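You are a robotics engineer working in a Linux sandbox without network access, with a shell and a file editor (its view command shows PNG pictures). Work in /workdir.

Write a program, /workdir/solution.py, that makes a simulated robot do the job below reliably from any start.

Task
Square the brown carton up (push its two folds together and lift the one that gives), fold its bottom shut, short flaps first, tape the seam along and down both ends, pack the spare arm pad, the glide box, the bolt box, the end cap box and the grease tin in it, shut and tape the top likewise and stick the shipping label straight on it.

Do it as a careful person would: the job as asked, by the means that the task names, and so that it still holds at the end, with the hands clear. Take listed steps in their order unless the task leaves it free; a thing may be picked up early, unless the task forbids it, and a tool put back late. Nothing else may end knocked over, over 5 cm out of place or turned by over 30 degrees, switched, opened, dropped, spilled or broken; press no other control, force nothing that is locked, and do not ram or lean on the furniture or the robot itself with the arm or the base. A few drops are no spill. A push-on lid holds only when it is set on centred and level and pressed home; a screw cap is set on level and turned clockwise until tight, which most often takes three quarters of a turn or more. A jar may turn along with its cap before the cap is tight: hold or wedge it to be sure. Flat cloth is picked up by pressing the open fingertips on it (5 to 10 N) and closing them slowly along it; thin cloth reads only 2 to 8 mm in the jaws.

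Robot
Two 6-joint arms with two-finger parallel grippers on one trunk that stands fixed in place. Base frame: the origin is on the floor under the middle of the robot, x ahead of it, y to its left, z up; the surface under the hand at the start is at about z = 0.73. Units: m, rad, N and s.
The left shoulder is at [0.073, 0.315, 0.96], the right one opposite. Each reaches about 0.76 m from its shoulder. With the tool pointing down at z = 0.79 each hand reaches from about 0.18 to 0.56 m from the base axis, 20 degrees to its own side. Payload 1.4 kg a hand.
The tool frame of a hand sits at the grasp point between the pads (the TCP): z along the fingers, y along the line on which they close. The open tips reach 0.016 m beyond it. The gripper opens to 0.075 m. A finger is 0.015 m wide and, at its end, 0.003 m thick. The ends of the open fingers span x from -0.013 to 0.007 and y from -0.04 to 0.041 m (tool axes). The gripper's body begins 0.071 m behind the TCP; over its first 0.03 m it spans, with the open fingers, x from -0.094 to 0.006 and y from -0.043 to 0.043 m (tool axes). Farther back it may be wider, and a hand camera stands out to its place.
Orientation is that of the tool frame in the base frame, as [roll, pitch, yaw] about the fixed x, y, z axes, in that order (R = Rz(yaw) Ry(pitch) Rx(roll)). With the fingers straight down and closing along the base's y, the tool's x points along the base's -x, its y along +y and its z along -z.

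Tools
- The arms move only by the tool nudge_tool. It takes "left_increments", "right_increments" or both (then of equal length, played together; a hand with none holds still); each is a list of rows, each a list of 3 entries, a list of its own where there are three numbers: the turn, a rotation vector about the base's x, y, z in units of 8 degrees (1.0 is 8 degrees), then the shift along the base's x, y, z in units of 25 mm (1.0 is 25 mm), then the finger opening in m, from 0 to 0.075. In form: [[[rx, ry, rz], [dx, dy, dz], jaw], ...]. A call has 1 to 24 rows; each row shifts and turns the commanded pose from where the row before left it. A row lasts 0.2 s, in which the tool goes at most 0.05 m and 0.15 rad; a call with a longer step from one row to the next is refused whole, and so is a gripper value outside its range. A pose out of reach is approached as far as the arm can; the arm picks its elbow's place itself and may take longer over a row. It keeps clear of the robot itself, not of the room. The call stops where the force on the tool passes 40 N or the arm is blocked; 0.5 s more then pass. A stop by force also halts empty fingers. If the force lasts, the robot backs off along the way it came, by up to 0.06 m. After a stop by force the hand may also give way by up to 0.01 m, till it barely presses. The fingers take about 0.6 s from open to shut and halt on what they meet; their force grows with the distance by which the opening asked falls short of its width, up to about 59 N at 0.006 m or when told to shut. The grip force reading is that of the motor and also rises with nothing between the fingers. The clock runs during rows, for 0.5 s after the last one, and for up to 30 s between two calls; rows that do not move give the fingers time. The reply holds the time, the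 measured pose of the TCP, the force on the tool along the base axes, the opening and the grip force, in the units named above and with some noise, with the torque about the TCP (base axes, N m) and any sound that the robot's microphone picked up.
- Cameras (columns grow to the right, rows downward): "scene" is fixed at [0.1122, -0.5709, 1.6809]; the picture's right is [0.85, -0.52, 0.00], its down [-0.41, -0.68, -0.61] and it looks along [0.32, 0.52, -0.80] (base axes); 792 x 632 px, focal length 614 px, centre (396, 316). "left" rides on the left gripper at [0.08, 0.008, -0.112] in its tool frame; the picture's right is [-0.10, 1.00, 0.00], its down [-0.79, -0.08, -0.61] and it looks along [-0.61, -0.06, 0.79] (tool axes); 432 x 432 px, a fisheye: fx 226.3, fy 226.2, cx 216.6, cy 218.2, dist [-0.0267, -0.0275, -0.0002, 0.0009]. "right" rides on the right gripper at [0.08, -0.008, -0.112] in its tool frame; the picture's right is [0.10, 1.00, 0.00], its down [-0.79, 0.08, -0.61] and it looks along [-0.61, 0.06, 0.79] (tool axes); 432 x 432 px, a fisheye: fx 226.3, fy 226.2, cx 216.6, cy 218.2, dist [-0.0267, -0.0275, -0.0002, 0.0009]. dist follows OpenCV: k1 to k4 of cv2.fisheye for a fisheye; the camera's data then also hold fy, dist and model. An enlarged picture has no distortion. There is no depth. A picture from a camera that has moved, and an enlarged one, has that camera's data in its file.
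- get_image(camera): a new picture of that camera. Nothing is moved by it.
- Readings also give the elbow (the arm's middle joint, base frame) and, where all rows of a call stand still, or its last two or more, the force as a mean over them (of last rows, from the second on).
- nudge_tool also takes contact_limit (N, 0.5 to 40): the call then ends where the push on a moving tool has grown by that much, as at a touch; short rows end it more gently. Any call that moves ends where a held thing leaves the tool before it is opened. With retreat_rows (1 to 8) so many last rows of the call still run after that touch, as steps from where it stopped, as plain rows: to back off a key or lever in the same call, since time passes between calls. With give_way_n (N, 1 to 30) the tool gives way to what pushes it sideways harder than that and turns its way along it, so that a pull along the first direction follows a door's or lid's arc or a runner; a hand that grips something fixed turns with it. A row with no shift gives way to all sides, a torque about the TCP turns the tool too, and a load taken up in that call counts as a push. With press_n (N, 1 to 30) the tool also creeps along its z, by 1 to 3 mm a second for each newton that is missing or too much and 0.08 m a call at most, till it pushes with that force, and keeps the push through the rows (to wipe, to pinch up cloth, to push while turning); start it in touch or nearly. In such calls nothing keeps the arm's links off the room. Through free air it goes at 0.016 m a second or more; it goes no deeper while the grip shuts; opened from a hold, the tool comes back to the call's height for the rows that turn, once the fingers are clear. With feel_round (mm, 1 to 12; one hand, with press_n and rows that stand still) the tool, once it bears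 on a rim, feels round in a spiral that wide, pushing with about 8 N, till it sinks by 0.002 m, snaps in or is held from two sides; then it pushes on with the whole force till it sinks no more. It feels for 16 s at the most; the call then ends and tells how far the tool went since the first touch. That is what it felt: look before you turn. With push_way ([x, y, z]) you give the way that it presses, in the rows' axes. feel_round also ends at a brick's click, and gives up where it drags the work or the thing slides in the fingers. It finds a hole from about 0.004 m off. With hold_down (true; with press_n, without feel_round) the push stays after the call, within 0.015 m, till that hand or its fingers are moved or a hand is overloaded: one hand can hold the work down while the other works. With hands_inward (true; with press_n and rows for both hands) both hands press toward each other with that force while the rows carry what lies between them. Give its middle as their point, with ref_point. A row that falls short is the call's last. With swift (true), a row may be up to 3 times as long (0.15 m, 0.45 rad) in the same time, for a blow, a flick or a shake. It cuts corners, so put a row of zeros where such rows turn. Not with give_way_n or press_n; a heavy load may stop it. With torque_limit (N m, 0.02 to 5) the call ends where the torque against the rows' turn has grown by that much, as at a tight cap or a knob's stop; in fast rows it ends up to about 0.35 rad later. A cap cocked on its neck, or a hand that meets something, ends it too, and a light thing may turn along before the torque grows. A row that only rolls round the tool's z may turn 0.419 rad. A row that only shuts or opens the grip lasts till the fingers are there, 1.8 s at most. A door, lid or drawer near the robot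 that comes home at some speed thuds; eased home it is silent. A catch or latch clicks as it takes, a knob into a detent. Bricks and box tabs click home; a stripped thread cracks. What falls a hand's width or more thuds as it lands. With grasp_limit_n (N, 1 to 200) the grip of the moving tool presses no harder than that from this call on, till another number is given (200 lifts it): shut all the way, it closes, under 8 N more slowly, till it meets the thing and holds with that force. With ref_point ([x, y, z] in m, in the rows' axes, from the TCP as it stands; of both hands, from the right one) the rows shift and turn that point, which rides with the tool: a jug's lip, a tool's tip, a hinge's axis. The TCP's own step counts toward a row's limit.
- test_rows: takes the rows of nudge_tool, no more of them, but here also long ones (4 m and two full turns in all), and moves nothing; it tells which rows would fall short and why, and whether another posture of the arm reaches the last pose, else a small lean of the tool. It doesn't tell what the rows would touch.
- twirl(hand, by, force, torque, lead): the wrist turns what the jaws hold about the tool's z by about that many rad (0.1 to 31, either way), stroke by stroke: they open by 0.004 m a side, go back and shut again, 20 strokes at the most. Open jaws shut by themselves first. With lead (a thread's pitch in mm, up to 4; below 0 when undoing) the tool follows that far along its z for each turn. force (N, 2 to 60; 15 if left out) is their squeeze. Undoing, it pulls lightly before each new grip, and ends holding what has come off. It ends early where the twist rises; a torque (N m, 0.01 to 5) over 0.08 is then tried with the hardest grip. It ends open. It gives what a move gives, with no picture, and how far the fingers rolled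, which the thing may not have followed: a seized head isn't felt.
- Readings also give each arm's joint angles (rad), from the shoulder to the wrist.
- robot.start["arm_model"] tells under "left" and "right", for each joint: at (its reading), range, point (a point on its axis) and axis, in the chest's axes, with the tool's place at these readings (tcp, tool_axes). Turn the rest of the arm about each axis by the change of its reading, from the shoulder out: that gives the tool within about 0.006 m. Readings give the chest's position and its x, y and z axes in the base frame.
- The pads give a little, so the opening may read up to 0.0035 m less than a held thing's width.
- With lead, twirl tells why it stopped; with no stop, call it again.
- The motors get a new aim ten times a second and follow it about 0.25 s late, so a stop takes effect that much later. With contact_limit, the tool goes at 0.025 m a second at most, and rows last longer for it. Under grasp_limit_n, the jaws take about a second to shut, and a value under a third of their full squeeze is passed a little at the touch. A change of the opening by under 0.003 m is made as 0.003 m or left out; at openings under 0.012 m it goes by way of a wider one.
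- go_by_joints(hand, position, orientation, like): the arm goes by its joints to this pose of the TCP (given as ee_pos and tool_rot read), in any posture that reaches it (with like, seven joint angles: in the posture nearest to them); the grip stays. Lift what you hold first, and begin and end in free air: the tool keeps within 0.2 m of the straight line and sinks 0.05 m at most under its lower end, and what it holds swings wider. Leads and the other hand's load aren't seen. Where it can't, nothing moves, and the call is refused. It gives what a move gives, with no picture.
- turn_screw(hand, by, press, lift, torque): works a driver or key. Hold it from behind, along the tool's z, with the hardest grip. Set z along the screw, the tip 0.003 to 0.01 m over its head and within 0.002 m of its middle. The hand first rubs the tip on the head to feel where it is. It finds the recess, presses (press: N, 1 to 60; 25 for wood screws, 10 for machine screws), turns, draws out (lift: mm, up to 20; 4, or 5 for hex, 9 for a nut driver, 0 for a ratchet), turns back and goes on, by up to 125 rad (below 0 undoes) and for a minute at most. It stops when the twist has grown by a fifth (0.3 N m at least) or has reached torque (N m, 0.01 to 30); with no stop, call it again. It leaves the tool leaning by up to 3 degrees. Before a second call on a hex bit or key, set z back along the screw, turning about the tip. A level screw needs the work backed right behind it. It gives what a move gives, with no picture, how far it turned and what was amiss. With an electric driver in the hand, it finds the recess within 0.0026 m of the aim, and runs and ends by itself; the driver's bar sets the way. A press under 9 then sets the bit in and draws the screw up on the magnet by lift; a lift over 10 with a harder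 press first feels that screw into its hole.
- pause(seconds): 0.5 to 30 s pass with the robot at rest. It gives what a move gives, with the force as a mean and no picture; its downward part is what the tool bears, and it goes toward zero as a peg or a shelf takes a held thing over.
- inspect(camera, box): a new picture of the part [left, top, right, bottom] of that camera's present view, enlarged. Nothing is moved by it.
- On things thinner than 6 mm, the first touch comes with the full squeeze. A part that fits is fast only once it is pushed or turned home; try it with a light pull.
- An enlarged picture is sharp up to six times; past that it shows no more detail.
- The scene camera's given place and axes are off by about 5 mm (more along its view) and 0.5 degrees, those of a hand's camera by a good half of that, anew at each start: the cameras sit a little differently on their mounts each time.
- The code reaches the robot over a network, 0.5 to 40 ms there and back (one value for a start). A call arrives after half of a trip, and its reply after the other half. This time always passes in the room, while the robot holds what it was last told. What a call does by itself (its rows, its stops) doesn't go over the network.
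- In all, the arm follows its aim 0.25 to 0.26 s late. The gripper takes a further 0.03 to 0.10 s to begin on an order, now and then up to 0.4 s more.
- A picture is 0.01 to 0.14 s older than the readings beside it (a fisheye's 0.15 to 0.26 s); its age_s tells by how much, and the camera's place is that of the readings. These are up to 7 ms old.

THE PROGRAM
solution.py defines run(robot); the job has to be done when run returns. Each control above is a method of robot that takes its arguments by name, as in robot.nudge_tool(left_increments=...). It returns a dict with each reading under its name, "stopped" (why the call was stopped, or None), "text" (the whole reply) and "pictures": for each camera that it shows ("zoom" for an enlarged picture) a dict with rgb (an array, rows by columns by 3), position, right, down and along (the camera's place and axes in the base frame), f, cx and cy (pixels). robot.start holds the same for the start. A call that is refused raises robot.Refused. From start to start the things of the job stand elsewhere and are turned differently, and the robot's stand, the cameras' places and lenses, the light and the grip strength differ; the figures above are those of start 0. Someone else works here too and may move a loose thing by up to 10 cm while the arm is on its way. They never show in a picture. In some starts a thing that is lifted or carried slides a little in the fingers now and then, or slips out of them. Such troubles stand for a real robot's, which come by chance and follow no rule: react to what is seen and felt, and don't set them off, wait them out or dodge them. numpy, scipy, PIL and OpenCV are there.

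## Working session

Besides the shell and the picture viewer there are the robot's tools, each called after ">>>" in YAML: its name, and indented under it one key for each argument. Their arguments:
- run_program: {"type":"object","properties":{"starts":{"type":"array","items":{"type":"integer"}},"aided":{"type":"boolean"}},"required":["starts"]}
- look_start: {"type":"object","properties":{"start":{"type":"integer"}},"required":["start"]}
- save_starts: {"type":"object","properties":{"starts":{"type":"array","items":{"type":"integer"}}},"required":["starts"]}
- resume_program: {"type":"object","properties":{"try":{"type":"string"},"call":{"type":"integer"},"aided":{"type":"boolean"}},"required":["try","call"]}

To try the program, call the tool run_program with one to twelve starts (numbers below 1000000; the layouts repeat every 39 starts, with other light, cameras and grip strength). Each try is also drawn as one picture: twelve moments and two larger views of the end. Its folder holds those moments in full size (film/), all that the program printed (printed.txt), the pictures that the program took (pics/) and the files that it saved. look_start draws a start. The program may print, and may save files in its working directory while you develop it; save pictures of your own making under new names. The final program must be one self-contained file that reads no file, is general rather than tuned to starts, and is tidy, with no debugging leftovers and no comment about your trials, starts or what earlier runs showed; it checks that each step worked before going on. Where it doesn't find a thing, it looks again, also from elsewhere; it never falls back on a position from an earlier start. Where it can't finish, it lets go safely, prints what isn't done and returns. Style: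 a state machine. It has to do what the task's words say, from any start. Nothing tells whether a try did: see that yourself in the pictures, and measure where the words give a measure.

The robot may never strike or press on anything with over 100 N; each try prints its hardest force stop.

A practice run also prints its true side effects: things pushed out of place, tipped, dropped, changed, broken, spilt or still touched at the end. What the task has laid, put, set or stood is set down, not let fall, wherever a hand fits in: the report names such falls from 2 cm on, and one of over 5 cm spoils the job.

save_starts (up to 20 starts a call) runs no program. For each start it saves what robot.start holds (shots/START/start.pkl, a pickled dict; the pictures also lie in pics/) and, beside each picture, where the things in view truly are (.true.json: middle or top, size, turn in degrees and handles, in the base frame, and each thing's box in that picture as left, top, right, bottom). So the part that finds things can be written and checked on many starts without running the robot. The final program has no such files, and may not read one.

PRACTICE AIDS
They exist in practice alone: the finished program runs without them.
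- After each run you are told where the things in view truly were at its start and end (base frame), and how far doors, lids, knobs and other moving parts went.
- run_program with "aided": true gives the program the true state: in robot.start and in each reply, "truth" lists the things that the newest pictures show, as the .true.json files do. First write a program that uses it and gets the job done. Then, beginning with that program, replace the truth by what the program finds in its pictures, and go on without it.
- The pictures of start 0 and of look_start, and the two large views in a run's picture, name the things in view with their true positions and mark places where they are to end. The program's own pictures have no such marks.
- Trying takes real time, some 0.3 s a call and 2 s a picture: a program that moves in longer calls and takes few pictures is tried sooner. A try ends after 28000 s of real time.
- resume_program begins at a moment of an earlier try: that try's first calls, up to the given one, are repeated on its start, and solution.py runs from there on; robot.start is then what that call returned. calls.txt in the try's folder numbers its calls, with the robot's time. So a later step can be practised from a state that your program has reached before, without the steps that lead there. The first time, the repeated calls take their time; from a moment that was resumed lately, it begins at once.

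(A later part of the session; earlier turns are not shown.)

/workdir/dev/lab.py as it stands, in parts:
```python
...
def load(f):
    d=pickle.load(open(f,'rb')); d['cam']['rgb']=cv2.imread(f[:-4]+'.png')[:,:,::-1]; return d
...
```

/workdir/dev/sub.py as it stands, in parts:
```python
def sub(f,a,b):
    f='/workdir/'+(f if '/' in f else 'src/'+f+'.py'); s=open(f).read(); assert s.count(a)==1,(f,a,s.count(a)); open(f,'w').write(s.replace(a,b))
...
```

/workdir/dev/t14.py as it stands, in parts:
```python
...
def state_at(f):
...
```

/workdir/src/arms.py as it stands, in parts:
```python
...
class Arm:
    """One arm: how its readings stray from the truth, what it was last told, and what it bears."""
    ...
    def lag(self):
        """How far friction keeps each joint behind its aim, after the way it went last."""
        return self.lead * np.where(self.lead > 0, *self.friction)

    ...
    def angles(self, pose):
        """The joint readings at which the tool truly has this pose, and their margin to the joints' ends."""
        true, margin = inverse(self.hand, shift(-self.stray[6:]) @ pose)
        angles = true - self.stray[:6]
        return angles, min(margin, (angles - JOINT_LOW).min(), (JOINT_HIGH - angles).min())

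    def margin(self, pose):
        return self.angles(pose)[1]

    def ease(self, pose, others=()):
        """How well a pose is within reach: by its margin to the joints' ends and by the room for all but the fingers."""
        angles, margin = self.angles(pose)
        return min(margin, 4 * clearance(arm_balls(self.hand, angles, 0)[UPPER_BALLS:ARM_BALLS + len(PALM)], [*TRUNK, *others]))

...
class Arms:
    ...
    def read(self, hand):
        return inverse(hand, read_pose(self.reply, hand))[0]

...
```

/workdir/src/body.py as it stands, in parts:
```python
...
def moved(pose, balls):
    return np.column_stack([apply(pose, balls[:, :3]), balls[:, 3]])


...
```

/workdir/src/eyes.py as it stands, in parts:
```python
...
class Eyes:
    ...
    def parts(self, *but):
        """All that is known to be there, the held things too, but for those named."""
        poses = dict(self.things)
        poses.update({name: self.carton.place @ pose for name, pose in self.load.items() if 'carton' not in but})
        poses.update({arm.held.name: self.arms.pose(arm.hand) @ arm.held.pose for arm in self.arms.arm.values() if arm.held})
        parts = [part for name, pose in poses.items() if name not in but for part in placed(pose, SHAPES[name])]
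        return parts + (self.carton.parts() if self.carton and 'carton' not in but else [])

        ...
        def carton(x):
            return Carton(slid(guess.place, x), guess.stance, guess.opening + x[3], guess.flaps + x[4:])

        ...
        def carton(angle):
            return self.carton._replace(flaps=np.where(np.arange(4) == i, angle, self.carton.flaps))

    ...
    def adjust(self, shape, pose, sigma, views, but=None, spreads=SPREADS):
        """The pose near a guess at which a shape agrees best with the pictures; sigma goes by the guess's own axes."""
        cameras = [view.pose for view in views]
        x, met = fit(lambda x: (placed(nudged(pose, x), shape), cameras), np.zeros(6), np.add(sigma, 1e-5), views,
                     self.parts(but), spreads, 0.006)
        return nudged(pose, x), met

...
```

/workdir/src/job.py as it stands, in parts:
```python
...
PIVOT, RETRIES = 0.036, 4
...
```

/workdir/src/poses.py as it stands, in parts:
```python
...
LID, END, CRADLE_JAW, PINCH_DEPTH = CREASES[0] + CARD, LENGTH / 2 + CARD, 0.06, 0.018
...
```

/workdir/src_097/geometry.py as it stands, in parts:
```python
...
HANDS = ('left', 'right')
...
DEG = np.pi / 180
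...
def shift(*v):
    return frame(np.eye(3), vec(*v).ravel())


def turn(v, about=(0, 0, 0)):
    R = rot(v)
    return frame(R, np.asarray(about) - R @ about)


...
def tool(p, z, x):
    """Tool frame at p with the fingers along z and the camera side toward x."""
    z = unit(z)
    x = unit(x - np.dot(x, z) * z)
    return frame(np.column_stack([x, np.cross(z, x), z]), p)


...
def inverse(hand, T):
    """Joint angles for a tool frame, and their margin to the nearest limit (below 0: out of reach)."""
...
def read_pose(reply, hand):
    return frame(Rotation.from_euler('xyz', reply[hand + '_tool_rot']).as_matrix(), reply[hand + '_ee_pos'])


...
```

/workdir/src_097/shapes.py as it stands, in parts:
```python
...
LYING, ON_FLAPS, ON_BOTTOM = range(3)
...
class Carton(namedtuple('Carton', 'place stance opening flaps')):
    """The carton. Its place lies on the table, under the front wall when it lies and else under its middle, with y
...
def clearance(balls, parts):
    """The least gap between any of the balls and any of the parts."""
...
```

View /workdir/view/m.png

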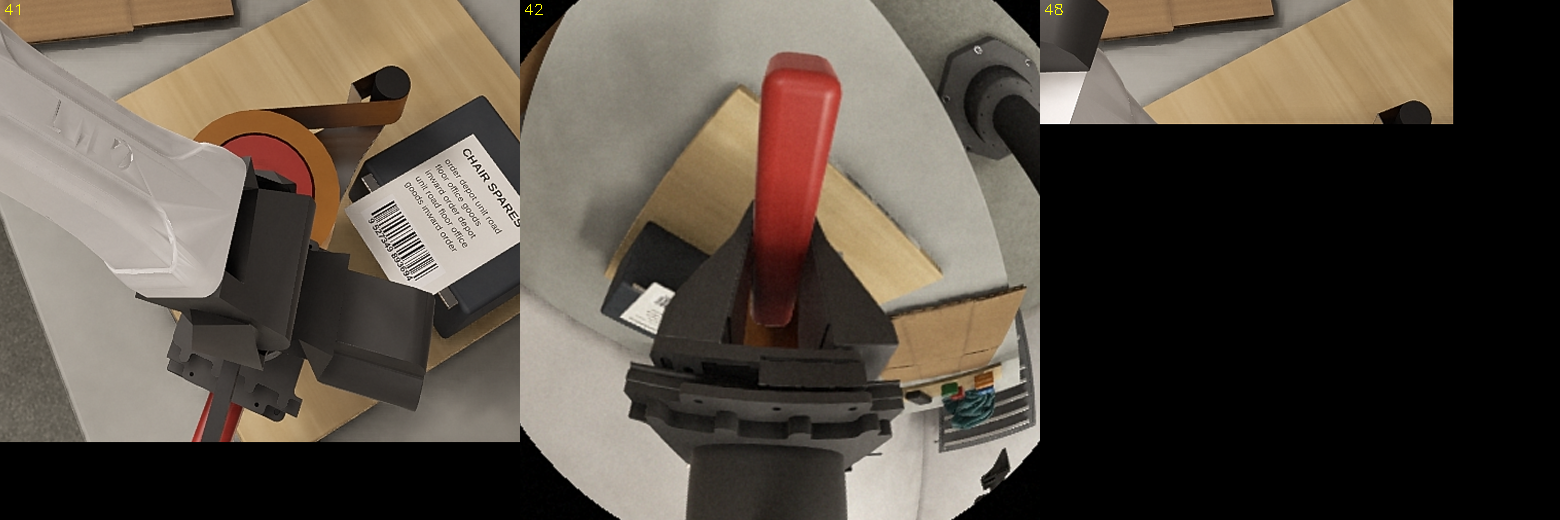

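```bash
cd /workdir; cat > /tmp/a1.py <<'E'
exec(open('/workdir/dev/lab.py').read())
for f,h in (('104_start43/n0034_find','right'),('104_start43/n0042_held','right'),('104_start43/n0078_held','right'),('104_start43/n0567_find','left'),('104_start47/n0413_find','left')):
    d=pickle.load(open('/workdir/runs/%s.pkl'%f,'rb')); a=d['state']['arms'][h]; r=d['views'][-1][3]
    arm=Arm(h,r); arm.__dict__.update(a)
    print(f,'joints',r[h+'_joint angles'], r[h+'_ee_pos'],r[h+'_contact_force'])
    print('  goal',arm.angles(arm.goal)[0].round(3),round(arm.margin(arm.goal),2),arm.goal[:3,3].round(4),arm.goal[:3,2].round(3))
    print('  told',inverse(h,arm.told)[0].round(3),arm.told[:3,3].round(4),'\n  read',inverse(h,read_pose(r,h))[0].round(3),'lag',arm.lag().round(3),'stray',arm.stray.round(3))
E
python3 /tmp/a1.py 2>&1 | tail -30; grep -n "^47 " runs/104_start43/log.txt | cut -c1-600; cat dev/spy.py | head -60
```

```text
104_start43/n0034_find joints [-0.197, 0.618, 0.0, 1.686, 0.724, 1.518, -0.36] [0.4331, -0.3811, 0.8116] [-1.0, -0.5, 2.3]
  goal [-0.198  0.617  1.69   0.721  0.051 -0.361] 0.81 [ 0.432 -0.382  0.812] [ 0.173  0.016 -0.985]
  told [-0.192  0.638  1.7    0.704  0.071 -0.347] [ 0.43  -0.375  0.802] 
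  read [-0.197  0.619  1.686  0.723  0.055 -0.36 ] lag [ 0.006  0.021  0.01  -0.017  0.02   0.014] stray [ 0.003  0.     0.    -0.054 -0.002  0.075 -0.012 -0.002  0.001]
104_start43/n0042_held joints [-0.665, 0.534, 0.0, 1.731, 0.833, 1.353, -1.473] [0.361, -0.5444, 0.8308] [2.4, -0.6, 2.9]
  goal [-0.663  0.564  1.752  0.852  0.174 -1.483] 0.58 [ 0.341 -0.547  0.817] [ 0.127  0.118 -0.985]
  told [-0.669  0.566  1.754  0.87   0.218 -1.496] [ 0.343 -0.533  0.815] 
  read [-0.665  0.535  1.73   0.833  0.219 -1.473] lag [-0.006  0.021  0.014  0.017  0.016 -0.014] stray [ 0.003  0.     0.    -0.054 -0.002  0.075 -0.012 -0.002  0.001]
104_start43/n0078_held joints [-0.908, 0.592, 0.0, 1.773, 0.836, 1.36, 1.419] [0.3439, -0.5369, 0.8199] [-4.8, 6.0, -3.6]
  goal [-0.901  0.601  1.782  0.829  0.21   1.416] 0.57 [ 0.341 -0.547  0.815] [ 0.152  0.142 -0.978]
  told [-0.906  0.601  1.749  0.862  0.291  1.404] [ 0.354 -0.531  0.829] 
  read [-0.906  0.591  1.774  0.835  0.212  1.418] lag [-0.004  0.018 -0.023  0.02   0.014 -0.013] stray [ 0.003  0.     0.    -0.054 -0.002  0.075 -0.012 -0.002  0.001]
104_start43/n0567_find joints [0.131, 0.415, 0.0, 2.025, 0.525, 1.597, 0.063] [0.387, 0.2582, 0.809] [-0.5, -1.5, 3.1]
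  goal [-0.136  0.414  2.024  0.523  0.021 -0.064] 0.96 [0.386 0.259 0.808] [ 0.122 -0.008 -0.993]
  told [-0.13   0.437  2.036  0.507  0.04  -0.087] [0.384 0.261 0.8  ] 
  read [-0.131  0.416  2.024  0.525  0.025 -0.062] lag [ 0.006  0.023  0.012 -0.016  0.019 -0.023] stray [ 0.001  0.004  0.002  0.053 -0.013 -0.004  0.012  0.003 -0.001]
104_start47/n0413_find joints [-0.01, 1.133, 0.0, 0.768, 1.185, 1.78, 1.641] [0.5877, 0.2972, 0.8045] [3.0, 0.5, 2.9]
  goal [ 0.012  1.132  0.769  1.185  0.205 -1.636] 0.29 [0.582 0.302 0.798] [-0.015  0.241 -0.97 ]
  told [ 0.004  1.154  0.794  1.158  0.223 -1.65 ] [0.584 0.296 0.787] 
  read [ 0.011  1.134  0.765  1.185  0.209 -1.639] lag [-0.008  0.022  0.025 -0.027  0.019 -0.014] stray [-0.004  0.007  0.002  0.059  0.039  0.012  0.012  0.    -0.002]
11:47    ! nudge_tool {'stopped': 'stopped in row 2 (right hand): the force on the tool passed its limit at 40 N (the readings are from after the stop); the commanded pose is now the measured 

# ---------------------------------------------------------------- dev only
import pickle, time, base64
np.set_printoptions(precision=1, suppress=True, linewidth=200)
class Spy:
    def __init__(s, robot):
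        s.robot, s.start, s.Refused, s.n, s.truth, s.shots = robot, robot.start, robot.Refused, 0, {}, []
        s.log = open('log.txt', 'w'); s.box = None; s.gauge = np.eye(4); s.marks = {}; s.clock = 0
        s.take(robot.start)
    def take(s, r):
        s.now = r.get('truth') or []
        for t in s.now: s.truth[t['name']] = t
        if s.now: s.box = truth_carton(s.now, s.box)
    def __getattr__(s, name):
        def call(**kw):
            s.n += 1; r = getattr(s.robot, name)(**kw); s.clock = r.get('clock', s.clock)
            if name in ('get_image', 'inspect'): s.take(r)
            odd = {k: v for k, v in r.items() if not (k.startswith(('left_', 'right_', 'chest')) or 'stops so far' in k or 'joints allow' in k or 'times; it' in k or k in ('text', 'clock', 'pictures', 'truth', 'taken', 'arm_model')) and v is not None}
            if odd and not QUIET(odd): log('   !', name, str(odd)[:170])
            return r
        return call
QUIET = lambda odd: False
def log(*a): print(SPY.n, *a, file=SPY.log, flush=True)
def fmt(v):
    if isinstance(v, float): return '%.2f' % v
    if isinstance(v, (list, tuple)): return '[' + ' '.join(map(fmt, v)) + ']'
    if isinstance(v, dict): return '{' + ' '.join(k[:1] + ':' + fmt(x) for k, x in v.items()) + '}'
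    return ' '.join(str(v).split())
def true_text():
    if not SPY.box: return ''
    K, th, fl = SPY.box; K = SPY.gauge @ K
    ends = ['/'.join('%.0f' % fl[w, e] if (w, e) in fl else '?' for w in WALLS) for e in (-1, 1)]
    return 'T[%.3f %.3f %.3f] a[%.2f %.2f %.2f] b%.0f tilt %.0f open %.1f bot %s top %s' % (*K[:3, 3], *K[:3, 0], np.arctan2(-K[0, 1], K[1, 1]) / DEG, np.arcsin(K[2, 1]) / DEG, th / DEG, *ends)
def state_of():
    j = SPY.job; plain = lambda o: {k: v for k, v in o.__dict__.items() if k not in ('robot', 'arms', 'eyes', 'arm', 'scene', 'reply', 'held', 'carton', 'leaflet')}
    return dict(job=plain(j), eyes=plain(j.eyes), arms={h: plain(j.arms[h]) for h in HANDS}, held={h: j.arms[h].held and tuple(j.arms[h].held) for h in HANDS},
                leaflet=[tuple(p) for p in j.eyes.leaflet], carton=j.eyes.carton and tuple(j.eyes.carton), n=SPY.n, gauge=SPY.gauge, box=SPY.box, truth=SPY.truth, reply={k: v for k, v in j.arms.reply.items() if k not in ('pictures', 'text', 'truth')})
def restore(j, st):
    j.__dict__.update(st['job']); j.eyes.__dict__.update(st['eyes']); j.eyes.carton = st['carton'] and Carton(*st['carton']); j.eyes.leaflet = [Part(*p) for p in st.get('leaflet', [])]
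    for h in HANDS: j.arms[h].__dict__.update(st['arms'][h]); j.arms[h].held = st['held'][h] and Held(*st['held'][h])
def note(tag, views=None, carton=None, thing=None, **kw):
    text = ' '.join(k + ' ' + fmt(v) for k, v in kw.items())
    if tag == 'survey' and SPY.box:
        E = SPY.job.eyes; SPY.gauge = E.carton.middle() @ inv(SPY.box[0]); SPY.gauge = slid(np.eye(4), (*SPY.gauge[:2, 3], heading(SPY.gauge)))
        text += ' gauge ' + off(E.carton.middle(), SPY.box[0]); P = _true_poses(SPY.truth.values())
        text += ''.join(' | %s %.0f %.0f %.0f' % (n[:5], *((E.things[n] - SPY.gauge @ P[n])[:2, 3] * 1000), 0 if 'tin' in n else ((heading(E.things[n]) - heading(SPY.gauge @ P[n])) / DEG + 90) % 180 - 90) for n in P)
    if carton:
        M = carton.middle(); text += ' at %.3f %.3f %.0f open %.0f flaps %s' % (*carton.place[:2, 3], heading(carton.place) / DEG, carton.opening / DEG, '/'.join('%.0f' % a for a in carton.flaps / DEG))
        if SPY.box:
            K = SPY.gauge @ SPY.box[0]; text += ' err %s %.1f ' % (fmt((M - K)[:3, 3] * 1000), ((np.arctan2(M[1, 1], M[0, 1]) - np.arctan2(K[1, 1], K[0, 1])) / DEG + 90) % 180 - 90) + true_text()[true_text().index('tilt'):]
    if thing:
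        name, pose = thing; P = _true_poses(SPY.truth.values()); text += ' ' + name + ' at %.3f %.3f %.3f %.0f' % (*pose[:3, 3], heading(pose) / DEG) + (' err ' + fmt(off(pose, SPY.gauge @ P[name])) if name in P else '')
    log(tag, text)
    if views:
        pickle.dump(dict(state=state_of(), found=carton and tuple(carton), thing=thing, views=[(v.camera, v.call, v.meta, v.reply) for v in views]), open('n%04d_%s.pkl' % (SPY.n, tag.replace(' ', '_')), 'wb'))
def say(tag, *hands):
    A = SPY.job.arms
    for h in hands or HANDS:
        T, C = A.pose(h), A[h].goal
        log('  ', tag, h[0], 'dp', fmt(((T - C)[:3, 3] * 1000).round().astype(int)), 'F', fmt(A.force(h)), 'jaw %.1f' % (1000 * A.opening(h)))
```

```bash
cd /workdir; dev/pc 104_start43 780 2 41 42 48 78 >/dev/null 2>&1; ls runs/104_start43/film; grep -n -E "^(3[5-9]|4[0-9]) " runs/104_start43/calls.txt | tr '\n' ' '
```

```text
00_0s.png
01_51s.png
02_87s.png
03_135s.png
04_189s.png
05_265s.png
06_450s.png
07_622s.png
08_810s.png
09_949s.png
10_1110s.png
11_1250s.png
35:35 61.3 s nudge_tool 36:36 62.4 s nudge_tool 37:37 63.5 s nudge_tool 38:38 65.9 s nudge_tool 39:39 67.4 s nudge_tool 40:40 71.0 s nudge_tool 41:41 71.0 s inspect 42:42 71.1 s get_image 43:43 72.7 s nudge_tool 44:44 73.8 s nudge_tool 45:45 74.9 s nudge_tool 46:46 76.6 s nudge_tool 47:47 77.5 s nudge_tool 48:48 77.5 s inspect 49:49 78.5 s nudge_tool 
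```

View /workdir/view/m.png

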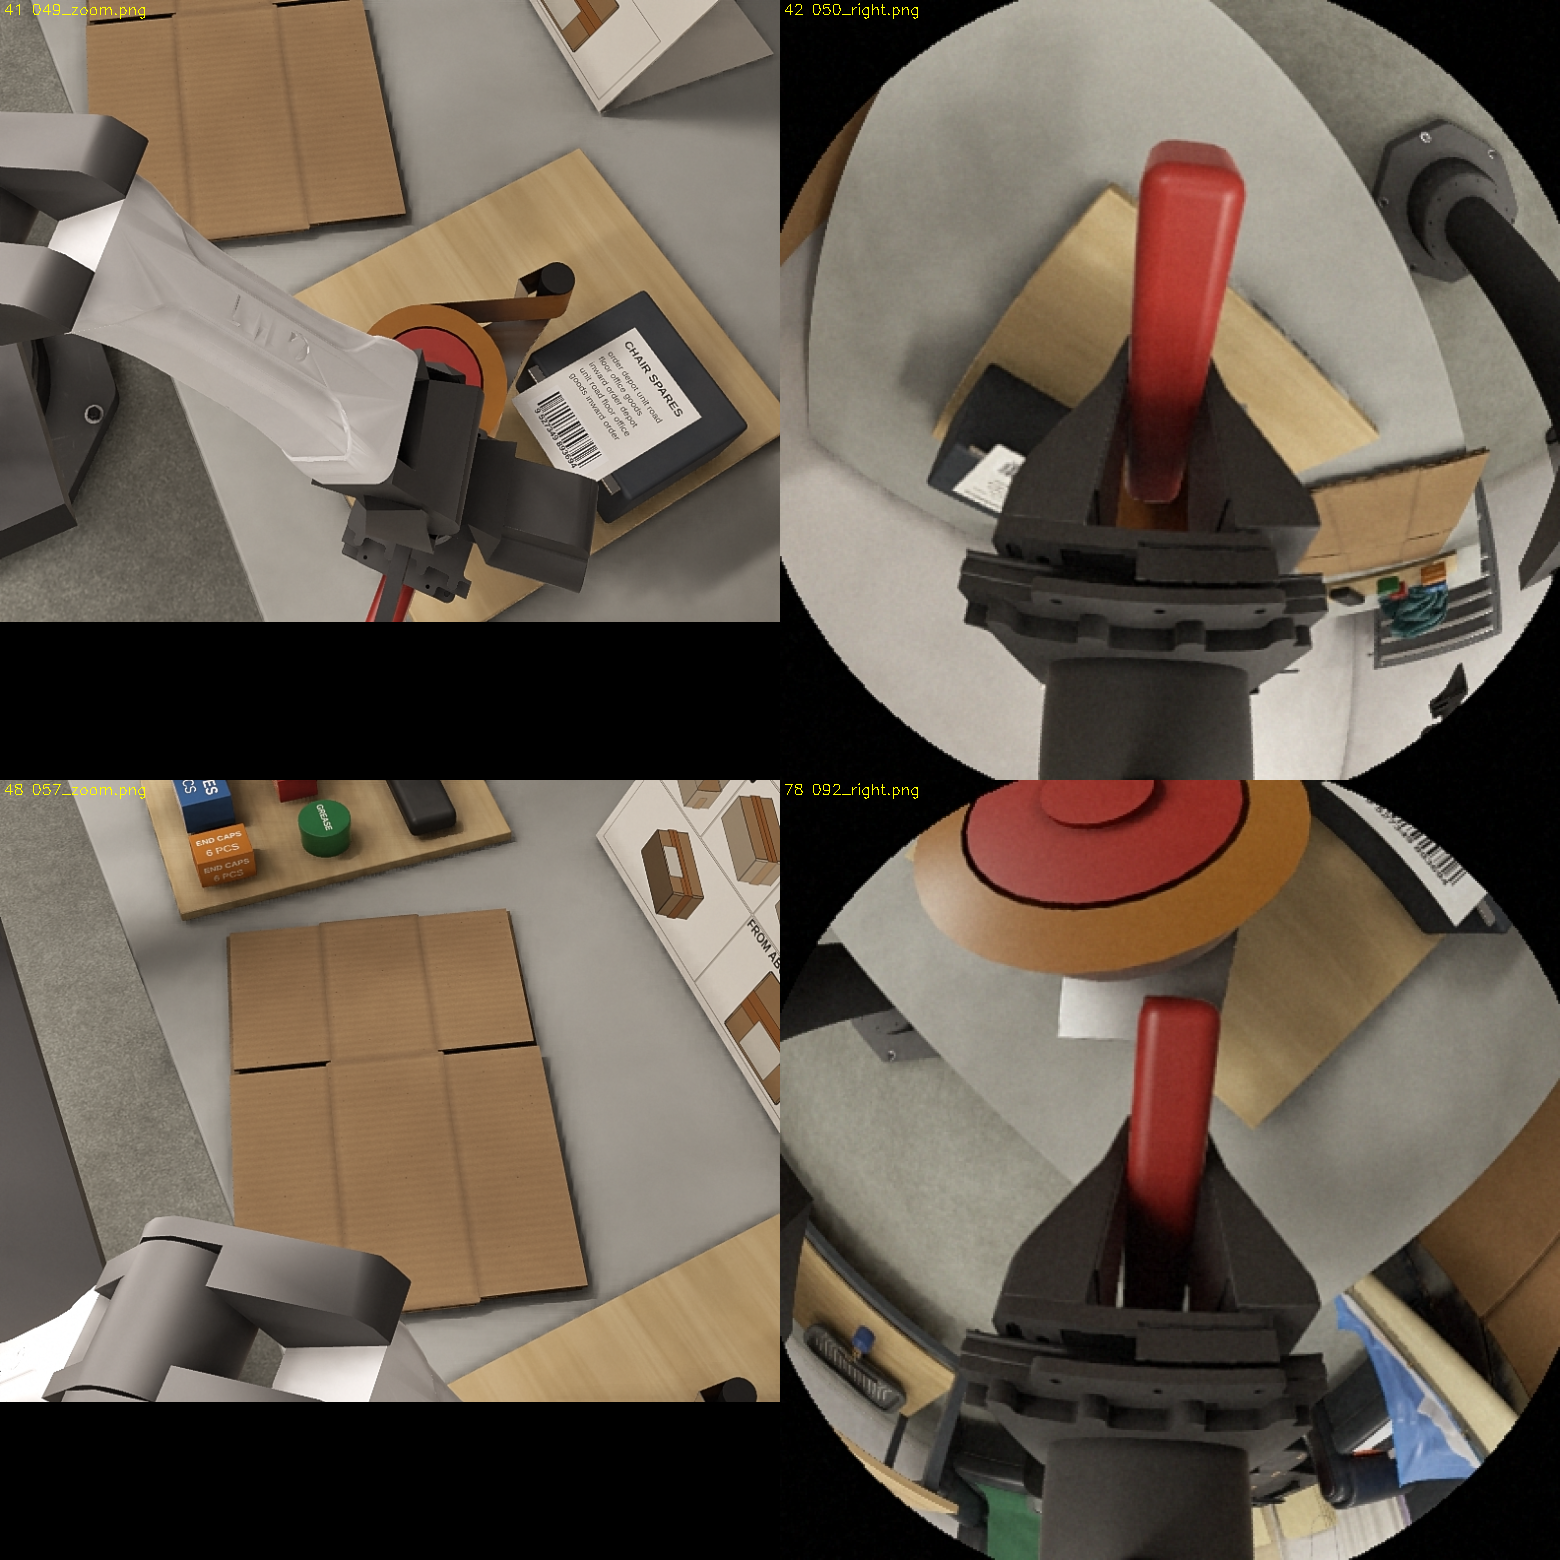

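```bash
cd /workdir; grep -A12 "round the end cap" runs/104_start43/log.txt | cut -c1-150; cat > /tmp/a4.py <<'E'
__name__='x'
exec(open('/workdir/dev/t14.py').read())
for f in sorted(glob.glob('/workdir/runs/104*/n*_lean.pkl')+glob.glob('/workdir/runs/101*/n*_lean.pkl')+glob.glob('/workdir/runs/098*/n*_lean.pkl')):
    j,V,st=state_at(f); E=j.eyes; height=LID+PIVOT
    left, right = map(j.arms.tip, HANDS)
    pivot = tool((left + right) / 2, np.cross(left - right, np.cross(Z, left - right)), left - right)
    shape = Carton(shift(-height * Z), ON_BOTTOM, np.pi / 2, np.zeros(4)).parts()
    A=range(-195,31,15)
    found = [E.adjust(shape, pivot @ turn(a * DEG * X), (0.005, 0.01, 0.01, 0.15, 0.06, 0.06), V, 'carton') for a in A]
    true=np.arccos(st['box'][0][2,0])/DEG
    print(f[14:-9],'true %.0f'%true,' '.join('%.0f:%.2f'%(np.arccos(p[2,2])/DEG,m) for p,m in sorted(found,key=lambda x:-x[1])[:4]),flush=True)
E
python3 /tmp/a4.py 2>&1 | tail -40
```

```text
569    TROUBLE pack the jaws don't get round the end cap box T[0.372 0.035 0.782] a[0.00 0.00 1.00] b-123 tilt 0 open 88.4 bot 90/90/90/90 top -1/0/1/
569 == recover t=780
577 carton met [0.68] at 0.370 0.035 56 open 93 flaps -1/0/1/0 err [-1.7 0.3 1. ] -0.4 tilt 0 open 88.4 bot 90/90/90/90 top -1/0/1/0
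577 == fetch_board t=790
580 find met [0.93 0.93] order board at 0.493 0.304 0.728 -4 err -0.9 2.2 -1.5 mm -0.1 deg
580 find met [0.03 0.78] end cap box at 0.412 0.300 0.742 -5 err -0.2 1.8 -0.5 mm -0.9 deg
580 find met [0.77] grease tin at 0.479 0.255 0.741 -4 err -2.1 1.7 -0.7 mm 90.0 deg
581 == pack t=794
584 find met [0.72] end cap box at 0.412 0.301 0.742 -4 err -0.5 2.8 -0.5 mm -0.3 deg
589 find met [0.81] end cap box at 0.413 0.300 0.741 -4 err 0.2 1.8 -0.7 mm -0.4 deg
590    down l dp [ 2 -1 1] F [-0.2 0.3 -0.3] jaw 74.9
592    grip l dp [ 1 0 -1] F [-0.3 -0. 0.8] jaw 38.9
597 held met [0.74] moved [0.2 0.9 1.1] turned [-0. -0.2 0.1] end cap box at 0.352 0.008 0.936 -34 err 1.3 3.4 0.9 mm -0.4 deg
098_start79/n0441 true 34 34:0.45 34:0.45 25:0.26 160:0.20
098_start79/n0448 true 13 13:0.47 12:0.46 167:0.34 12:0.27
098_start80/n0345 true 6 5:0.53 174:0.42 9:0.36 12:0.35
098_start91/n0339 true 9 8:0.43 10:0.42 169:0.41 11:0.40
098_start92/n0337 true 146 147:0.49 147:0.48 35:0.34 147:0.33
098_start92/n0344 true 7 175:0.37 170:0.29 172:0.26 11:0.25
098_start93/n0466 true 4 174:0.44 5:0.44 5:0.43 175:0.35
098_start94/n0340 true 10 11:0.47 7:0.30 170:0.28 175:0.20
098_start95/n0340 true 7 7:0.52 171:0.41 171:0.36 9:0.31
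098_start96/n0340 true 11 11:0.56 80:0.38 3:0.37 3:0.36
101_start21/n0371 true 6 7:0.50 175:0.46 7:0.38 170:0.29
101_start22/n0336 true 7 8:0.39 179:0.27 3:0.27 2:0.26
101_start23/n0472 true 6 6:0.60 6:0.58 177:0.31 168:0.25
101_start24/n0347 true 3 5:0.34 172:0.26 75:0.22 13:0.21
101_start25/n0339 true 17 15:0.47 165:0.43 22:0.28 4:0.26
101_start26/n0447 true 15 15:0.43 167:0.35 9:0.25 175:0.18
101_start27/n0355 true 12 13:0.44 13:0.43 13:0.43 167:0.39
104_start43/n0385 true 167 167:0.49 167:0.49 167:0.49 13:0.40
104_start43/n0418 true 21 159:0.45 159:0.43 18:0.39 19:0.38
104_start44/n0344 true 3 2:0.44 2:0.42 6:0.35 172:0.30
104_start46/n0347 true 143 142:0.38 140:0.35 38:0.30 130:0.20
104_start46/n0354 true 15 14:0.48 14:0.48 165:0.38 168:0.35
104_start47/n0359 true 2 2:0.53 179:0.53 2:0.52 174:0.37
104_start50/n0364 true 2 3:0.46 3:0.45 177:0.36 178:0.34
104_start53/n0347 true 12 12:0.47 12:0.46 169:0.43 14:0.42
104_start54/n0399 true 11 11:0.50 10:0.43 11:0.39 169:0.32
104_start56/n0346 true 11 12:0.52 12:0.50 168:0.40 168:0.40
```

```bash
cd /workdir && wc -l src/* && grep -n "def fetch_board" -A75 src/job.py
```

```text
   332 src/arms.py
    58 src/body.py
   267 src/eyes.py
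   121 src/geometry.py
     6 src/head.py
  1019 src/job.py
   122 src/poses.py
   118 src/shapes.py
   262 src/vision.py
  2305 total
751:    def fetch_board(self):
752-        """Brings the carton and the order board to where the left hand reaches straight down to both."""
753-        left, things = self.arms['left'], self.eyes.things
754-        self.park('left')
755-        board = self.look_at_board(things['order board'])
756-        self.home.setdefault('order board', board)
757-        grips = [[things[name] @ grip for grip in packing_grips(name)] for name in self.unpacked()]
758-        rim = np.pad(edge_points(box(shift(0, 0, 0.02), (WIDTH + 2 * CARD, 2 * END, 0.03), BROWN), 0.02)[0], ((0, 0), (0, 1)))
759-
760-        def ease(pull, others=()):
761-            return min(0.13, *(max(left.ease(shift(-pull * X) @ grip, others) for grip in ways) for ways in grips))
762-
763-        def room(place):
764-            around = placed(shift(-pull * X) @ board, SHAPES['order board']) + self.eyes.parts('carton')
765-            return min(4 * clearance(moved(place, rim), around) + 0.05, ease(pull, self.eyes.carton._replace(place=place).parts()))
766-
767-        pull = max(np.arange(0, 0.25, 0.01), key=ease)
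768-        pull += 0.025 * (pull > 0)
769-        self.slide(max((level(0.375, y, (49 + 100 * y) * DEG) for y in np.linspace(0.04, -0.05, 10)), key=room))
770-        self.park('right')
771-        self.move_board(shift(-pull * X) @ board)
772-        return 'pack'
773-
774-    def pack(self):
775-        """Takes the next thing from the order board and sets it in the carton."""
776-        arms, eyes, arm, name = self.arms, self.eyes, self.arms['left'], self.unpacked()[0]
777-        if not arm.held:
778-            self.take('left', name, packing_grips(name))
779-
780-        def spot():
781-            place = eyes.carton.place @ shift(PACKING[name][0] + 2 * CARD * Z)
782-            return level(*place[:2, 3], heading(place @ tool(0 * Z, -Z, Y) @ arm.held.pose), place[2, 3])
783-
784-        def over(pose, *heights):
785-            return [arm.above(pose, TABLE + z - pose[2, 3]) for z in heights]
786-
787-        self.travel(dict(left=over(spot() @ inv(arm.held.pose), 0.24)[0]))
788-        views = self.carton_views(*HANDS)
789-        eyes.find_held('left', views[1:2])
790-        eyes.find_carton(views, flaps=0.05)
791-        arms.move(dict(left=over(spot() @ inv(arm.held.pose), 0.24, 0.21)))
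792-        arms.settle('left')
793-        arms.move(dict(left=over(spot() @ inv(arm.held.pose), 0.18, 0.15, 0.125)), 0.018)
794-        self.put('left', spot(), 0.01)
795-        arms.move(dict(left=over(arm.goal, 0.125, 0.15, 0.18)), 0.02)
796-        inside = eyes.look('left')
797-        arms.move(dict(left=over(arm.goal, 0.23)))
798-        pose, met = eyes.adjust(SHAPES[name], eyes.things[name], (0.01, 0.01, 0.003, 0, 0, 0.12), inside, name, NEAR_SPREADS)
799-        note('packed', met=met, thing=(name, pose))  # dev
800-        if met < HARDLY_MET:
801-            pose = inv(eyes.carton.place) @ eyes.things[name]
802-            eyes.things[name] = self.look_at_carton(*HANDS, flaps=0.1).place @ pose
803-            if not eyes.in_carton(eyes.find(name, inside + eyes.look('left'))):
804-                raise Trouble(f"the {name} isn't in the carton")
805-        return self.count_load('pack')
806-
807-    def count_load(self, more):
808-        """Takes what was seen inside the carton as packed, and names the state for more of that, or the one after."""
809-        eyes = self.eyes
810-        for name in self.unpacked():
811-            if eyes.in_carton(eyes.things[name]):
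812-                eyes.load[name] = inv(eyes.carton.place) @ eyes.things.pop(name)
813-                self.done.add(f'pack the {name}')
814-        return more if self.unpacked() else 'return_board'
815-
816-    def return_board(self):
817-        """Pushes the order board back, and slides the carton to the station."""
818-        self.look_at_board(self.eyes.things['order board'])
819-        self.move_board(self.home['order board'])
820-        self.done.add('put the order board back')
821-        self.slide(self.station())
822-        return 'fold_short'
823-
824-    def turn_carton(self):
825-        """Turns the carton's seam toward the robot, as the label will lie in the hand."""
826-        y = np.clip(self.corridor(0.48)[1, 3], -0.06, 0.04)
```

```bash
cd /workdir && grep -n "def lean" -A45 src/eyes.py; grep -n "def easiest" -A30 src/*.py; grep -n "def unrolled" -A25 src/*.py
```

```text
201:    def lean(self, height, views):
202-        """How far from upright the carton is that hangs between the fingertips, which are so high over its bottom."""
203-        left, right = map(self.arms.tip, HANDS)
204-        pivot = tool((left + right) / 2, np.cross(left - right, np.cross(Z, left - right)), left - right)
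205-        shape = Carton(shift(-height * Z), ON_BOTTOM, np.pi / 2, np.zeros(4)).parts()
206-        found = [self.adjust(shape, pivot @ turn(a * DEG * X), (0.005, 0.01, 0.01, 0.15, 0.06, 0.06), views, 'carton')
207-                 for a in range(-135, 31, 15)]
208-        pose, met = max(found, key=lambda pair: pair[1])
209-        note('lean', met=[m for _, m in found], leans=[np.arccos(p[2, 2]) / DEG for p, _ in found], best=np.arccos(pose[2, 2]) / DEG, at=(inv(pivot) @ pose)[:3, 3] * 1000, carton=self.carton, views=views)  # dev
210-        return np.arccos(pose[2, 2])
211-
212-    def tape_on_top(self, views):
213-        """Whether the standing carton's taped end is up; if it isn't, the pictures show its inside there."""
214-        seam = apply(raised(self.carton.place, 2 * CREASES[0] + FLAP + CARD), np.linspace(-0.1 * Y, 0.1 * Y, 40))
215-        tints = np.vstack([tints[free] for tints, free in (view.sample(view.project(seam)) for view in views)])
216-        return 2 * likeness(tints, AMBER).sum() > likeness(tints, BROWN).sum()
217-
218-    def adjust(self, shape, pose, sigma, views, but=None, spreads=SPREADS):
219-        """The pose near a guess at which a shape agrees best with the pictures; sigma goes by the guess's own axes."""
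220-        cameras = [view.pose for view in views]
221-        x, met = fit(lambda x: (placed(nudged(pose, x), shape), cameras), np.zeros(6), np.add(sigma, 1e-5), views,
222-                     self.parts(but), spreads, 0.006)
223-        return nudged(pose, x), met
224-
225-    def on_board(self, board, pose):
226-        return within(self.things[board], 2 * SHAPES[board][0].half[:2], pose)
227-
228-    def in_carton(self, pose):
229-        return self.carton.stance == ON_BOTTOM and within(self.carton.place, (WIDTH, LENGTH), pose)
230-
231-    def let_down(self, name, pose):
232-        """A loose thing's pose, lying on the board or the table under it."""
233-        if name not in ITEMS + ('gun',) or self.in_carton(pose):
234-            return pose
235-        support = TABLE + BOARD * any(self.on_board(board, pose) for board in ('order board', 'packing board'))
236-        return level(*pose[:2, 3], heading(pose), support + GUN_HEIGHT * (name == 'gun'))
237-
238-    def find(self, name, views, sure=True, reach=0.13):
239-        """Brings a thing's place up to date, looking farther round if it isn't where it was thought to be."""
240-        shape, guess, sigma = SHAPES[name], self.let_down(name, self.things[name]), (0.015, 0.015, 0.002, 0, 0, 0.12)
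241-        found = [self.adjust(shape, guess, sigma, views, name)]
242-        if found[0][1] < WELL_MET or not sure:
243-            guess, _ = self.hunt(shape, guess, views, reach, {'grease tin': 0, 'gun': np.pi}.get(name, np.pi / 2))
244-            found.append(self.adjust(shape, self.let_down(name, guess), sigma, views, name))
245-        pose, met = max(found, key=lambda pair: pair[1])
246-        note('find', met=[m for _, m in found], thing=(name, pose), views=views)  # dev
src/arms.py:97:    def easiest(self, make, options, margin=0.1):
src/arms.py-98-        """The first option for which make gives poses well within reach, or else the one nearest to that. A much later
src/arms.py-99-        option isn't worth a slight gain."""
src/arms.py-100-        margins = []
src/arms.py-101-        for option in options:
src/arms.py-102-            margins.append(min(map(self.ease, np.reshape(make(option), (-1, 4, 4)))))
src/arms.py-103-            if margins[-1] >= margin:
src/arms.py-104-                break
src/arms.py-105-        return options[int(np.argmax(np.minimum(margins, margin) - 0.002 * np.arange(len(margins))))]
src/arms.py-106-
src/arms.py-107-    def eased(self, make, options=range(0, 60, 2), margin=0.1):
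src/arms.py-108-        """The pose that make gives for the easiest option."""
src/arms.py-109-        return make(self.easiest(make, options, margin))
src/arms.py-110-
src/arms.py-111-    def unrolled(self, pose):
src/arms.py-112-        """A pose rolled back about the fingers, if need be, till the wrist is well off the end of its roll."""
src/arms.py-113-        roll = self.angles(pose)[0][5]
src/arms.py-114-        return pose @ turn((np.clip(roll, JOINT_LOW[5] + 0.14, JOINT_HIGH[5] - 0.14) - roll) * Z)
src/arms.py-115-
src/arms.py-116-    def above(self, pose, height):
src/arms.py-117-        return self.leant(raised(pose, height), 0.1, 50)
src/arms.py-118-
src/arms.py-119-    def leant(self, pose, margin, most):
src/arms.py-120-        """A pose leaning toward the shoulder about the working point, by as few degrees as give that margin."""
src/arms.py-121-        if self.margin(pose) >= margin:
src/arms.py-122-            return pose
src/arms.py-123-        point = apply(pose, self.point)
src/arms.py-124-        axis = unit(np.cross(point - SHOULDER[self.hand], Z))
src/arms.py-125-        return self.eased(lambda lean: turn(lean * DEG * axis, point) @ pose, np.arange(0, most, 1), margin)
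src/arms.py-126-
src/arms.py-127-    def balls(self, angles, jaw, loaded=True):
src/arms.py:111:    def unrolled(self, pose):
src/arms.py-112-        """A pose rolled back about the fingers, if need be, till the wrist is well off the end of its roll."""
src/arms.py-113-        roll = self.angles(pose)[0][5]
src/arms.py-114-        return pose @ turn((np.clip(roll, JOINT_LOW[5] + 0.14, JOINT_HIGH[5] - 0.14) - roll) * Z)
src/arms.py-115-
src/arms.py-116-    def above(self, pose, height):
src/arms.py-117-        return self.leant(raised(pose, height), 0.1, 50)
src/arms.py-118-
src/arms.py-119-    def leant(self, pose, margin, most):
src/arms.py-120-        """A pose leaning toward the shoulder about the working point, by as few degrees as give that margin."""
src/arms.py-121-        if self.margin(pose) >= margin:
src/arms.py-122-            return pose
src/arms.py-123-        point = apply(pose, self.point)
src/arms.py-124-        axis = unit(np.cross(point - SHOULDER[self.hand], Z))
src/arms.py-125-        return self.eased(lambda lean: turn(lean * DEG * axis, point) @ pose, np.arange(0, most, 1), margin)
src/arms.py-126-
src/arms.py-127-    def balls(self, angles, jaw, loaded=True):
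src/arms.py-128-        balls = arm_balls(self.hand, angles + self.stray[:6], jaw) + np.r_[self.stray[6:], 0]
src/arms.py-129-        if self.held and loaded:
src/arms.py-130-            balls = np.vstack([balls, moved(self.true_pose(angles, self.stray) @ self.held.pose, self.held.balls)])
src/arms.py-131-        return balls
src/arms.py-132-
src/arms.py-133-    def sag(self, angles, push):
src/arms.py-134-        """How far the soft joints give under a push and under the weight of what is held."""
src/arms.py-135-        pose, points, axes = forward(self.hand, angles + self.stray[:6])
src/arms.py-136-        torque = np.cross(axes, apply(pose, self.point) - points) @ push
```

```bash
cd /workdir && cp -r src src_104b && cat > /tmp/e.py <<'EOF'
exec(open('/workdir/dev/sub.py').read())
sub('job', """            return min(0.13, *(max(left.ease(shift(-pull * X) @ grip, others) for grip in ways) for ways in grips))
""", """            return min(max(left.ease(shift(-pull * X) @ grip, others) for grip in ways) for ways in grips)
""")
sub('job', """            return min(4 * clearance(moved(place, rim), around) + 0.05, ease(pull, self.eyes.carton._replace(place=place).parts()))

        pull = max(np.arange(0, 0.25, 0.01), key=ease)
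""", """            return min(4 * clearance(moved(place, rim), around) + 0.05, ease(pull, self.eyes.carton._replace(place=place).parts()), 0.13)

        pull = max(np.arange(0, 0.25, 0.01), key=lambda pull: min(ease(pull), 0.2))
""")
EOF
python3 /tmp/e.py; sed -n 60,110p src/arms.py; grep -h "fetch_board\|pull" runs/104*/log.txt | head -30
```

```text
    def __init__(self, hand, reply):
        self.hand, self.side = hand, SIDE[hand]
        self.stray, self.friction = np.zeros(9), np.array([FRICTION, FRICTION])
        self.jaw, self.held, self.point, self.lost = 0.075, None, TIP * Z, False
        self.start_over(reply)

    def start_over(self, reply):
        self.told = read_pose(reply, self.hand)
        self.goal = self.true_pose(inverse(self.hand, self.told)[0], self.stray)
        self.lead, self.push = np.zeros(6), np.zeros(3)

    def lag(self):
        """How far friction keeps each joint behind its aim, after the way it went last."""
        return self.lead * np.where(self.lead > 0, *self.friction)

    def true_pose(self, angles, stray):
        """Where the tool is when the joints read these angles; stray holds six joint offsets and a shift."""
        return shift(stray[6:]) @ forward(self.hand, angles + stray[:6])[0]

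    def set_stray(self, stray):
        self.goal, self.stray = self.true_pose(self.angles(self.goal)[0], stray), stray

    def angles(self, pose):
        """The joint readings at which the tool truly has this pose, and their margin to the joints' ends."""
        true, margin = inverse(self.hand, shift(-self.stray[6:]) @ pose)
        angles = true - self.stray[:6]
        return angles, min(margin, (angles - JOINT_LOW).min(), (JOINT_HIGH - angles).min())

    def margin(self, pose):
        return self.angles(pose)[1]

    def ease(self, pose, others=()):
        """How well a pose is within reach: by its margin to the joints' ends and by the room for all but the fingers."""
        angles, margin = self.angles(pose)
        return min(margin, 4 * clearance(arm_balls(self.hand, angles, 0)[UPPER_BALLS:ARM_BALLS + len(PALM)], [*TRUNK, *others]))

    def easiest(self, make, options, margin=0.1):
        """The first option for which make gives poses well within reach, or else the one nearest to that. A much later
        option isn't worth a slight gain."""
        margins = []
        for option in options:
            margins.append(min(map(self.ease, np.reshape(make(option), (-1, 4, 4)))))
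            if margins[-1] >= margin:
                break
        return options[int(np.argmax(np.minimum(margins, margin) - 0.002 * np.arange(len(margins))))]

    def eased(self, make, options=range(0, 60, 2), margin=0.1):
        """The pose that make gives for the easiest option."""
        return make(self.easiest(make, options, margin))

95   haul lag [-2. -2. 2. -2.] pull [0. 0. 0. 0.]
96   haul lag [-3. -2. -2. -2.] pull [-0.1 -0.2 0.2 -0.2]
97   haul lag [ 0. -2. -5. -1.] pull [-0.4 -0.4 -0.1 -0.4]
98   haul lag [ 0. -3. -3. 1.] pull [-0.4 -0.6 -0.5 -0.5]
426 == fetch_board t=590
439   haul lag [-0. 0. 1. -1.] pull [0. 0. 0. 0.]
440   haul lag [ 7. -3. 0. 1.] pull [-0. 0. 0. -0.]
441   haul lag [ 1. -2. 2. -2.] pull [ 0.3 -0.1 0.1 0. ]
442   haul lag [ 4. -4. -1. -0.] pull [ 0.4 -0.2 0.2 -0. ]
469 == fetch_board t=646
577 == fetch_board t=790
649   haul lag [ 5. -4. 2. -2.] pull [0. 0. 0. 0.]
650   haul lag [ 4. -2. 2. -1.] pull [ 0.3 -0.2 0.1 -0.1]
651   haul lag [ 4. -2. 2. -0.] pull [ 0.4 -0.3 0.2 -0.1]
652   haul lag [ 2. -1. 1. -0.] pull [ 0.6 -0.4 0.3 -0.2]
653   haul lag [ 2. -0. 2. -2.] pull [ 0.7 -0.4 0.3 -0.2]
835   haul lag [ 3. -2. 2. -2.] pull [0. 0. 0. 0.]
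836   haul lag [ 3. -3. 2. -4.] pull [ 0.2 -0.1 0.1 -0.1]
837   haul lag [ 4. -2. 0. -4.] pull [ 0.3 -0.2 0.2 -0.3]
838   haul lag [ 2. -0. 3. -5.] pull [ 0.5 -0.3 0.2 -0.5]
839   haul lag [-0. 1. 3. -6.] pull [ 0.6 -0.3 0.3 -0.7]
840   haul lag [-2. 3. 2. -5.] pull [ 0.6 -0.3 0.5 -1. ]
59   haul lag [-1. 1. -0. 2.] pull [0. 0. 0. 0.]
60   haul lag [-1. 1. -0. 2.] pull [-0.1 0.1 -0. 0.2]
61   haul lag [-1. 0. -1. 0.] pull [-0.2 0.1 -0. 0.4]
62   haul lag [-3. 1. -4. -1.] pull [-0.3 0.1 -0.1 0.4]
352 == fetch_board t=490
365   haul lag [ 1. -2. -1. 1.] pull [0. 0. 0. 0.]
366   haul lag [-1. -2. 1. -2.] pull [ 0.1 -0.1 -0.1 0. ]
367   haul lag [ 2. -1. 1. 1.] pull [ 0. -0.2 -0. -0.1]
```

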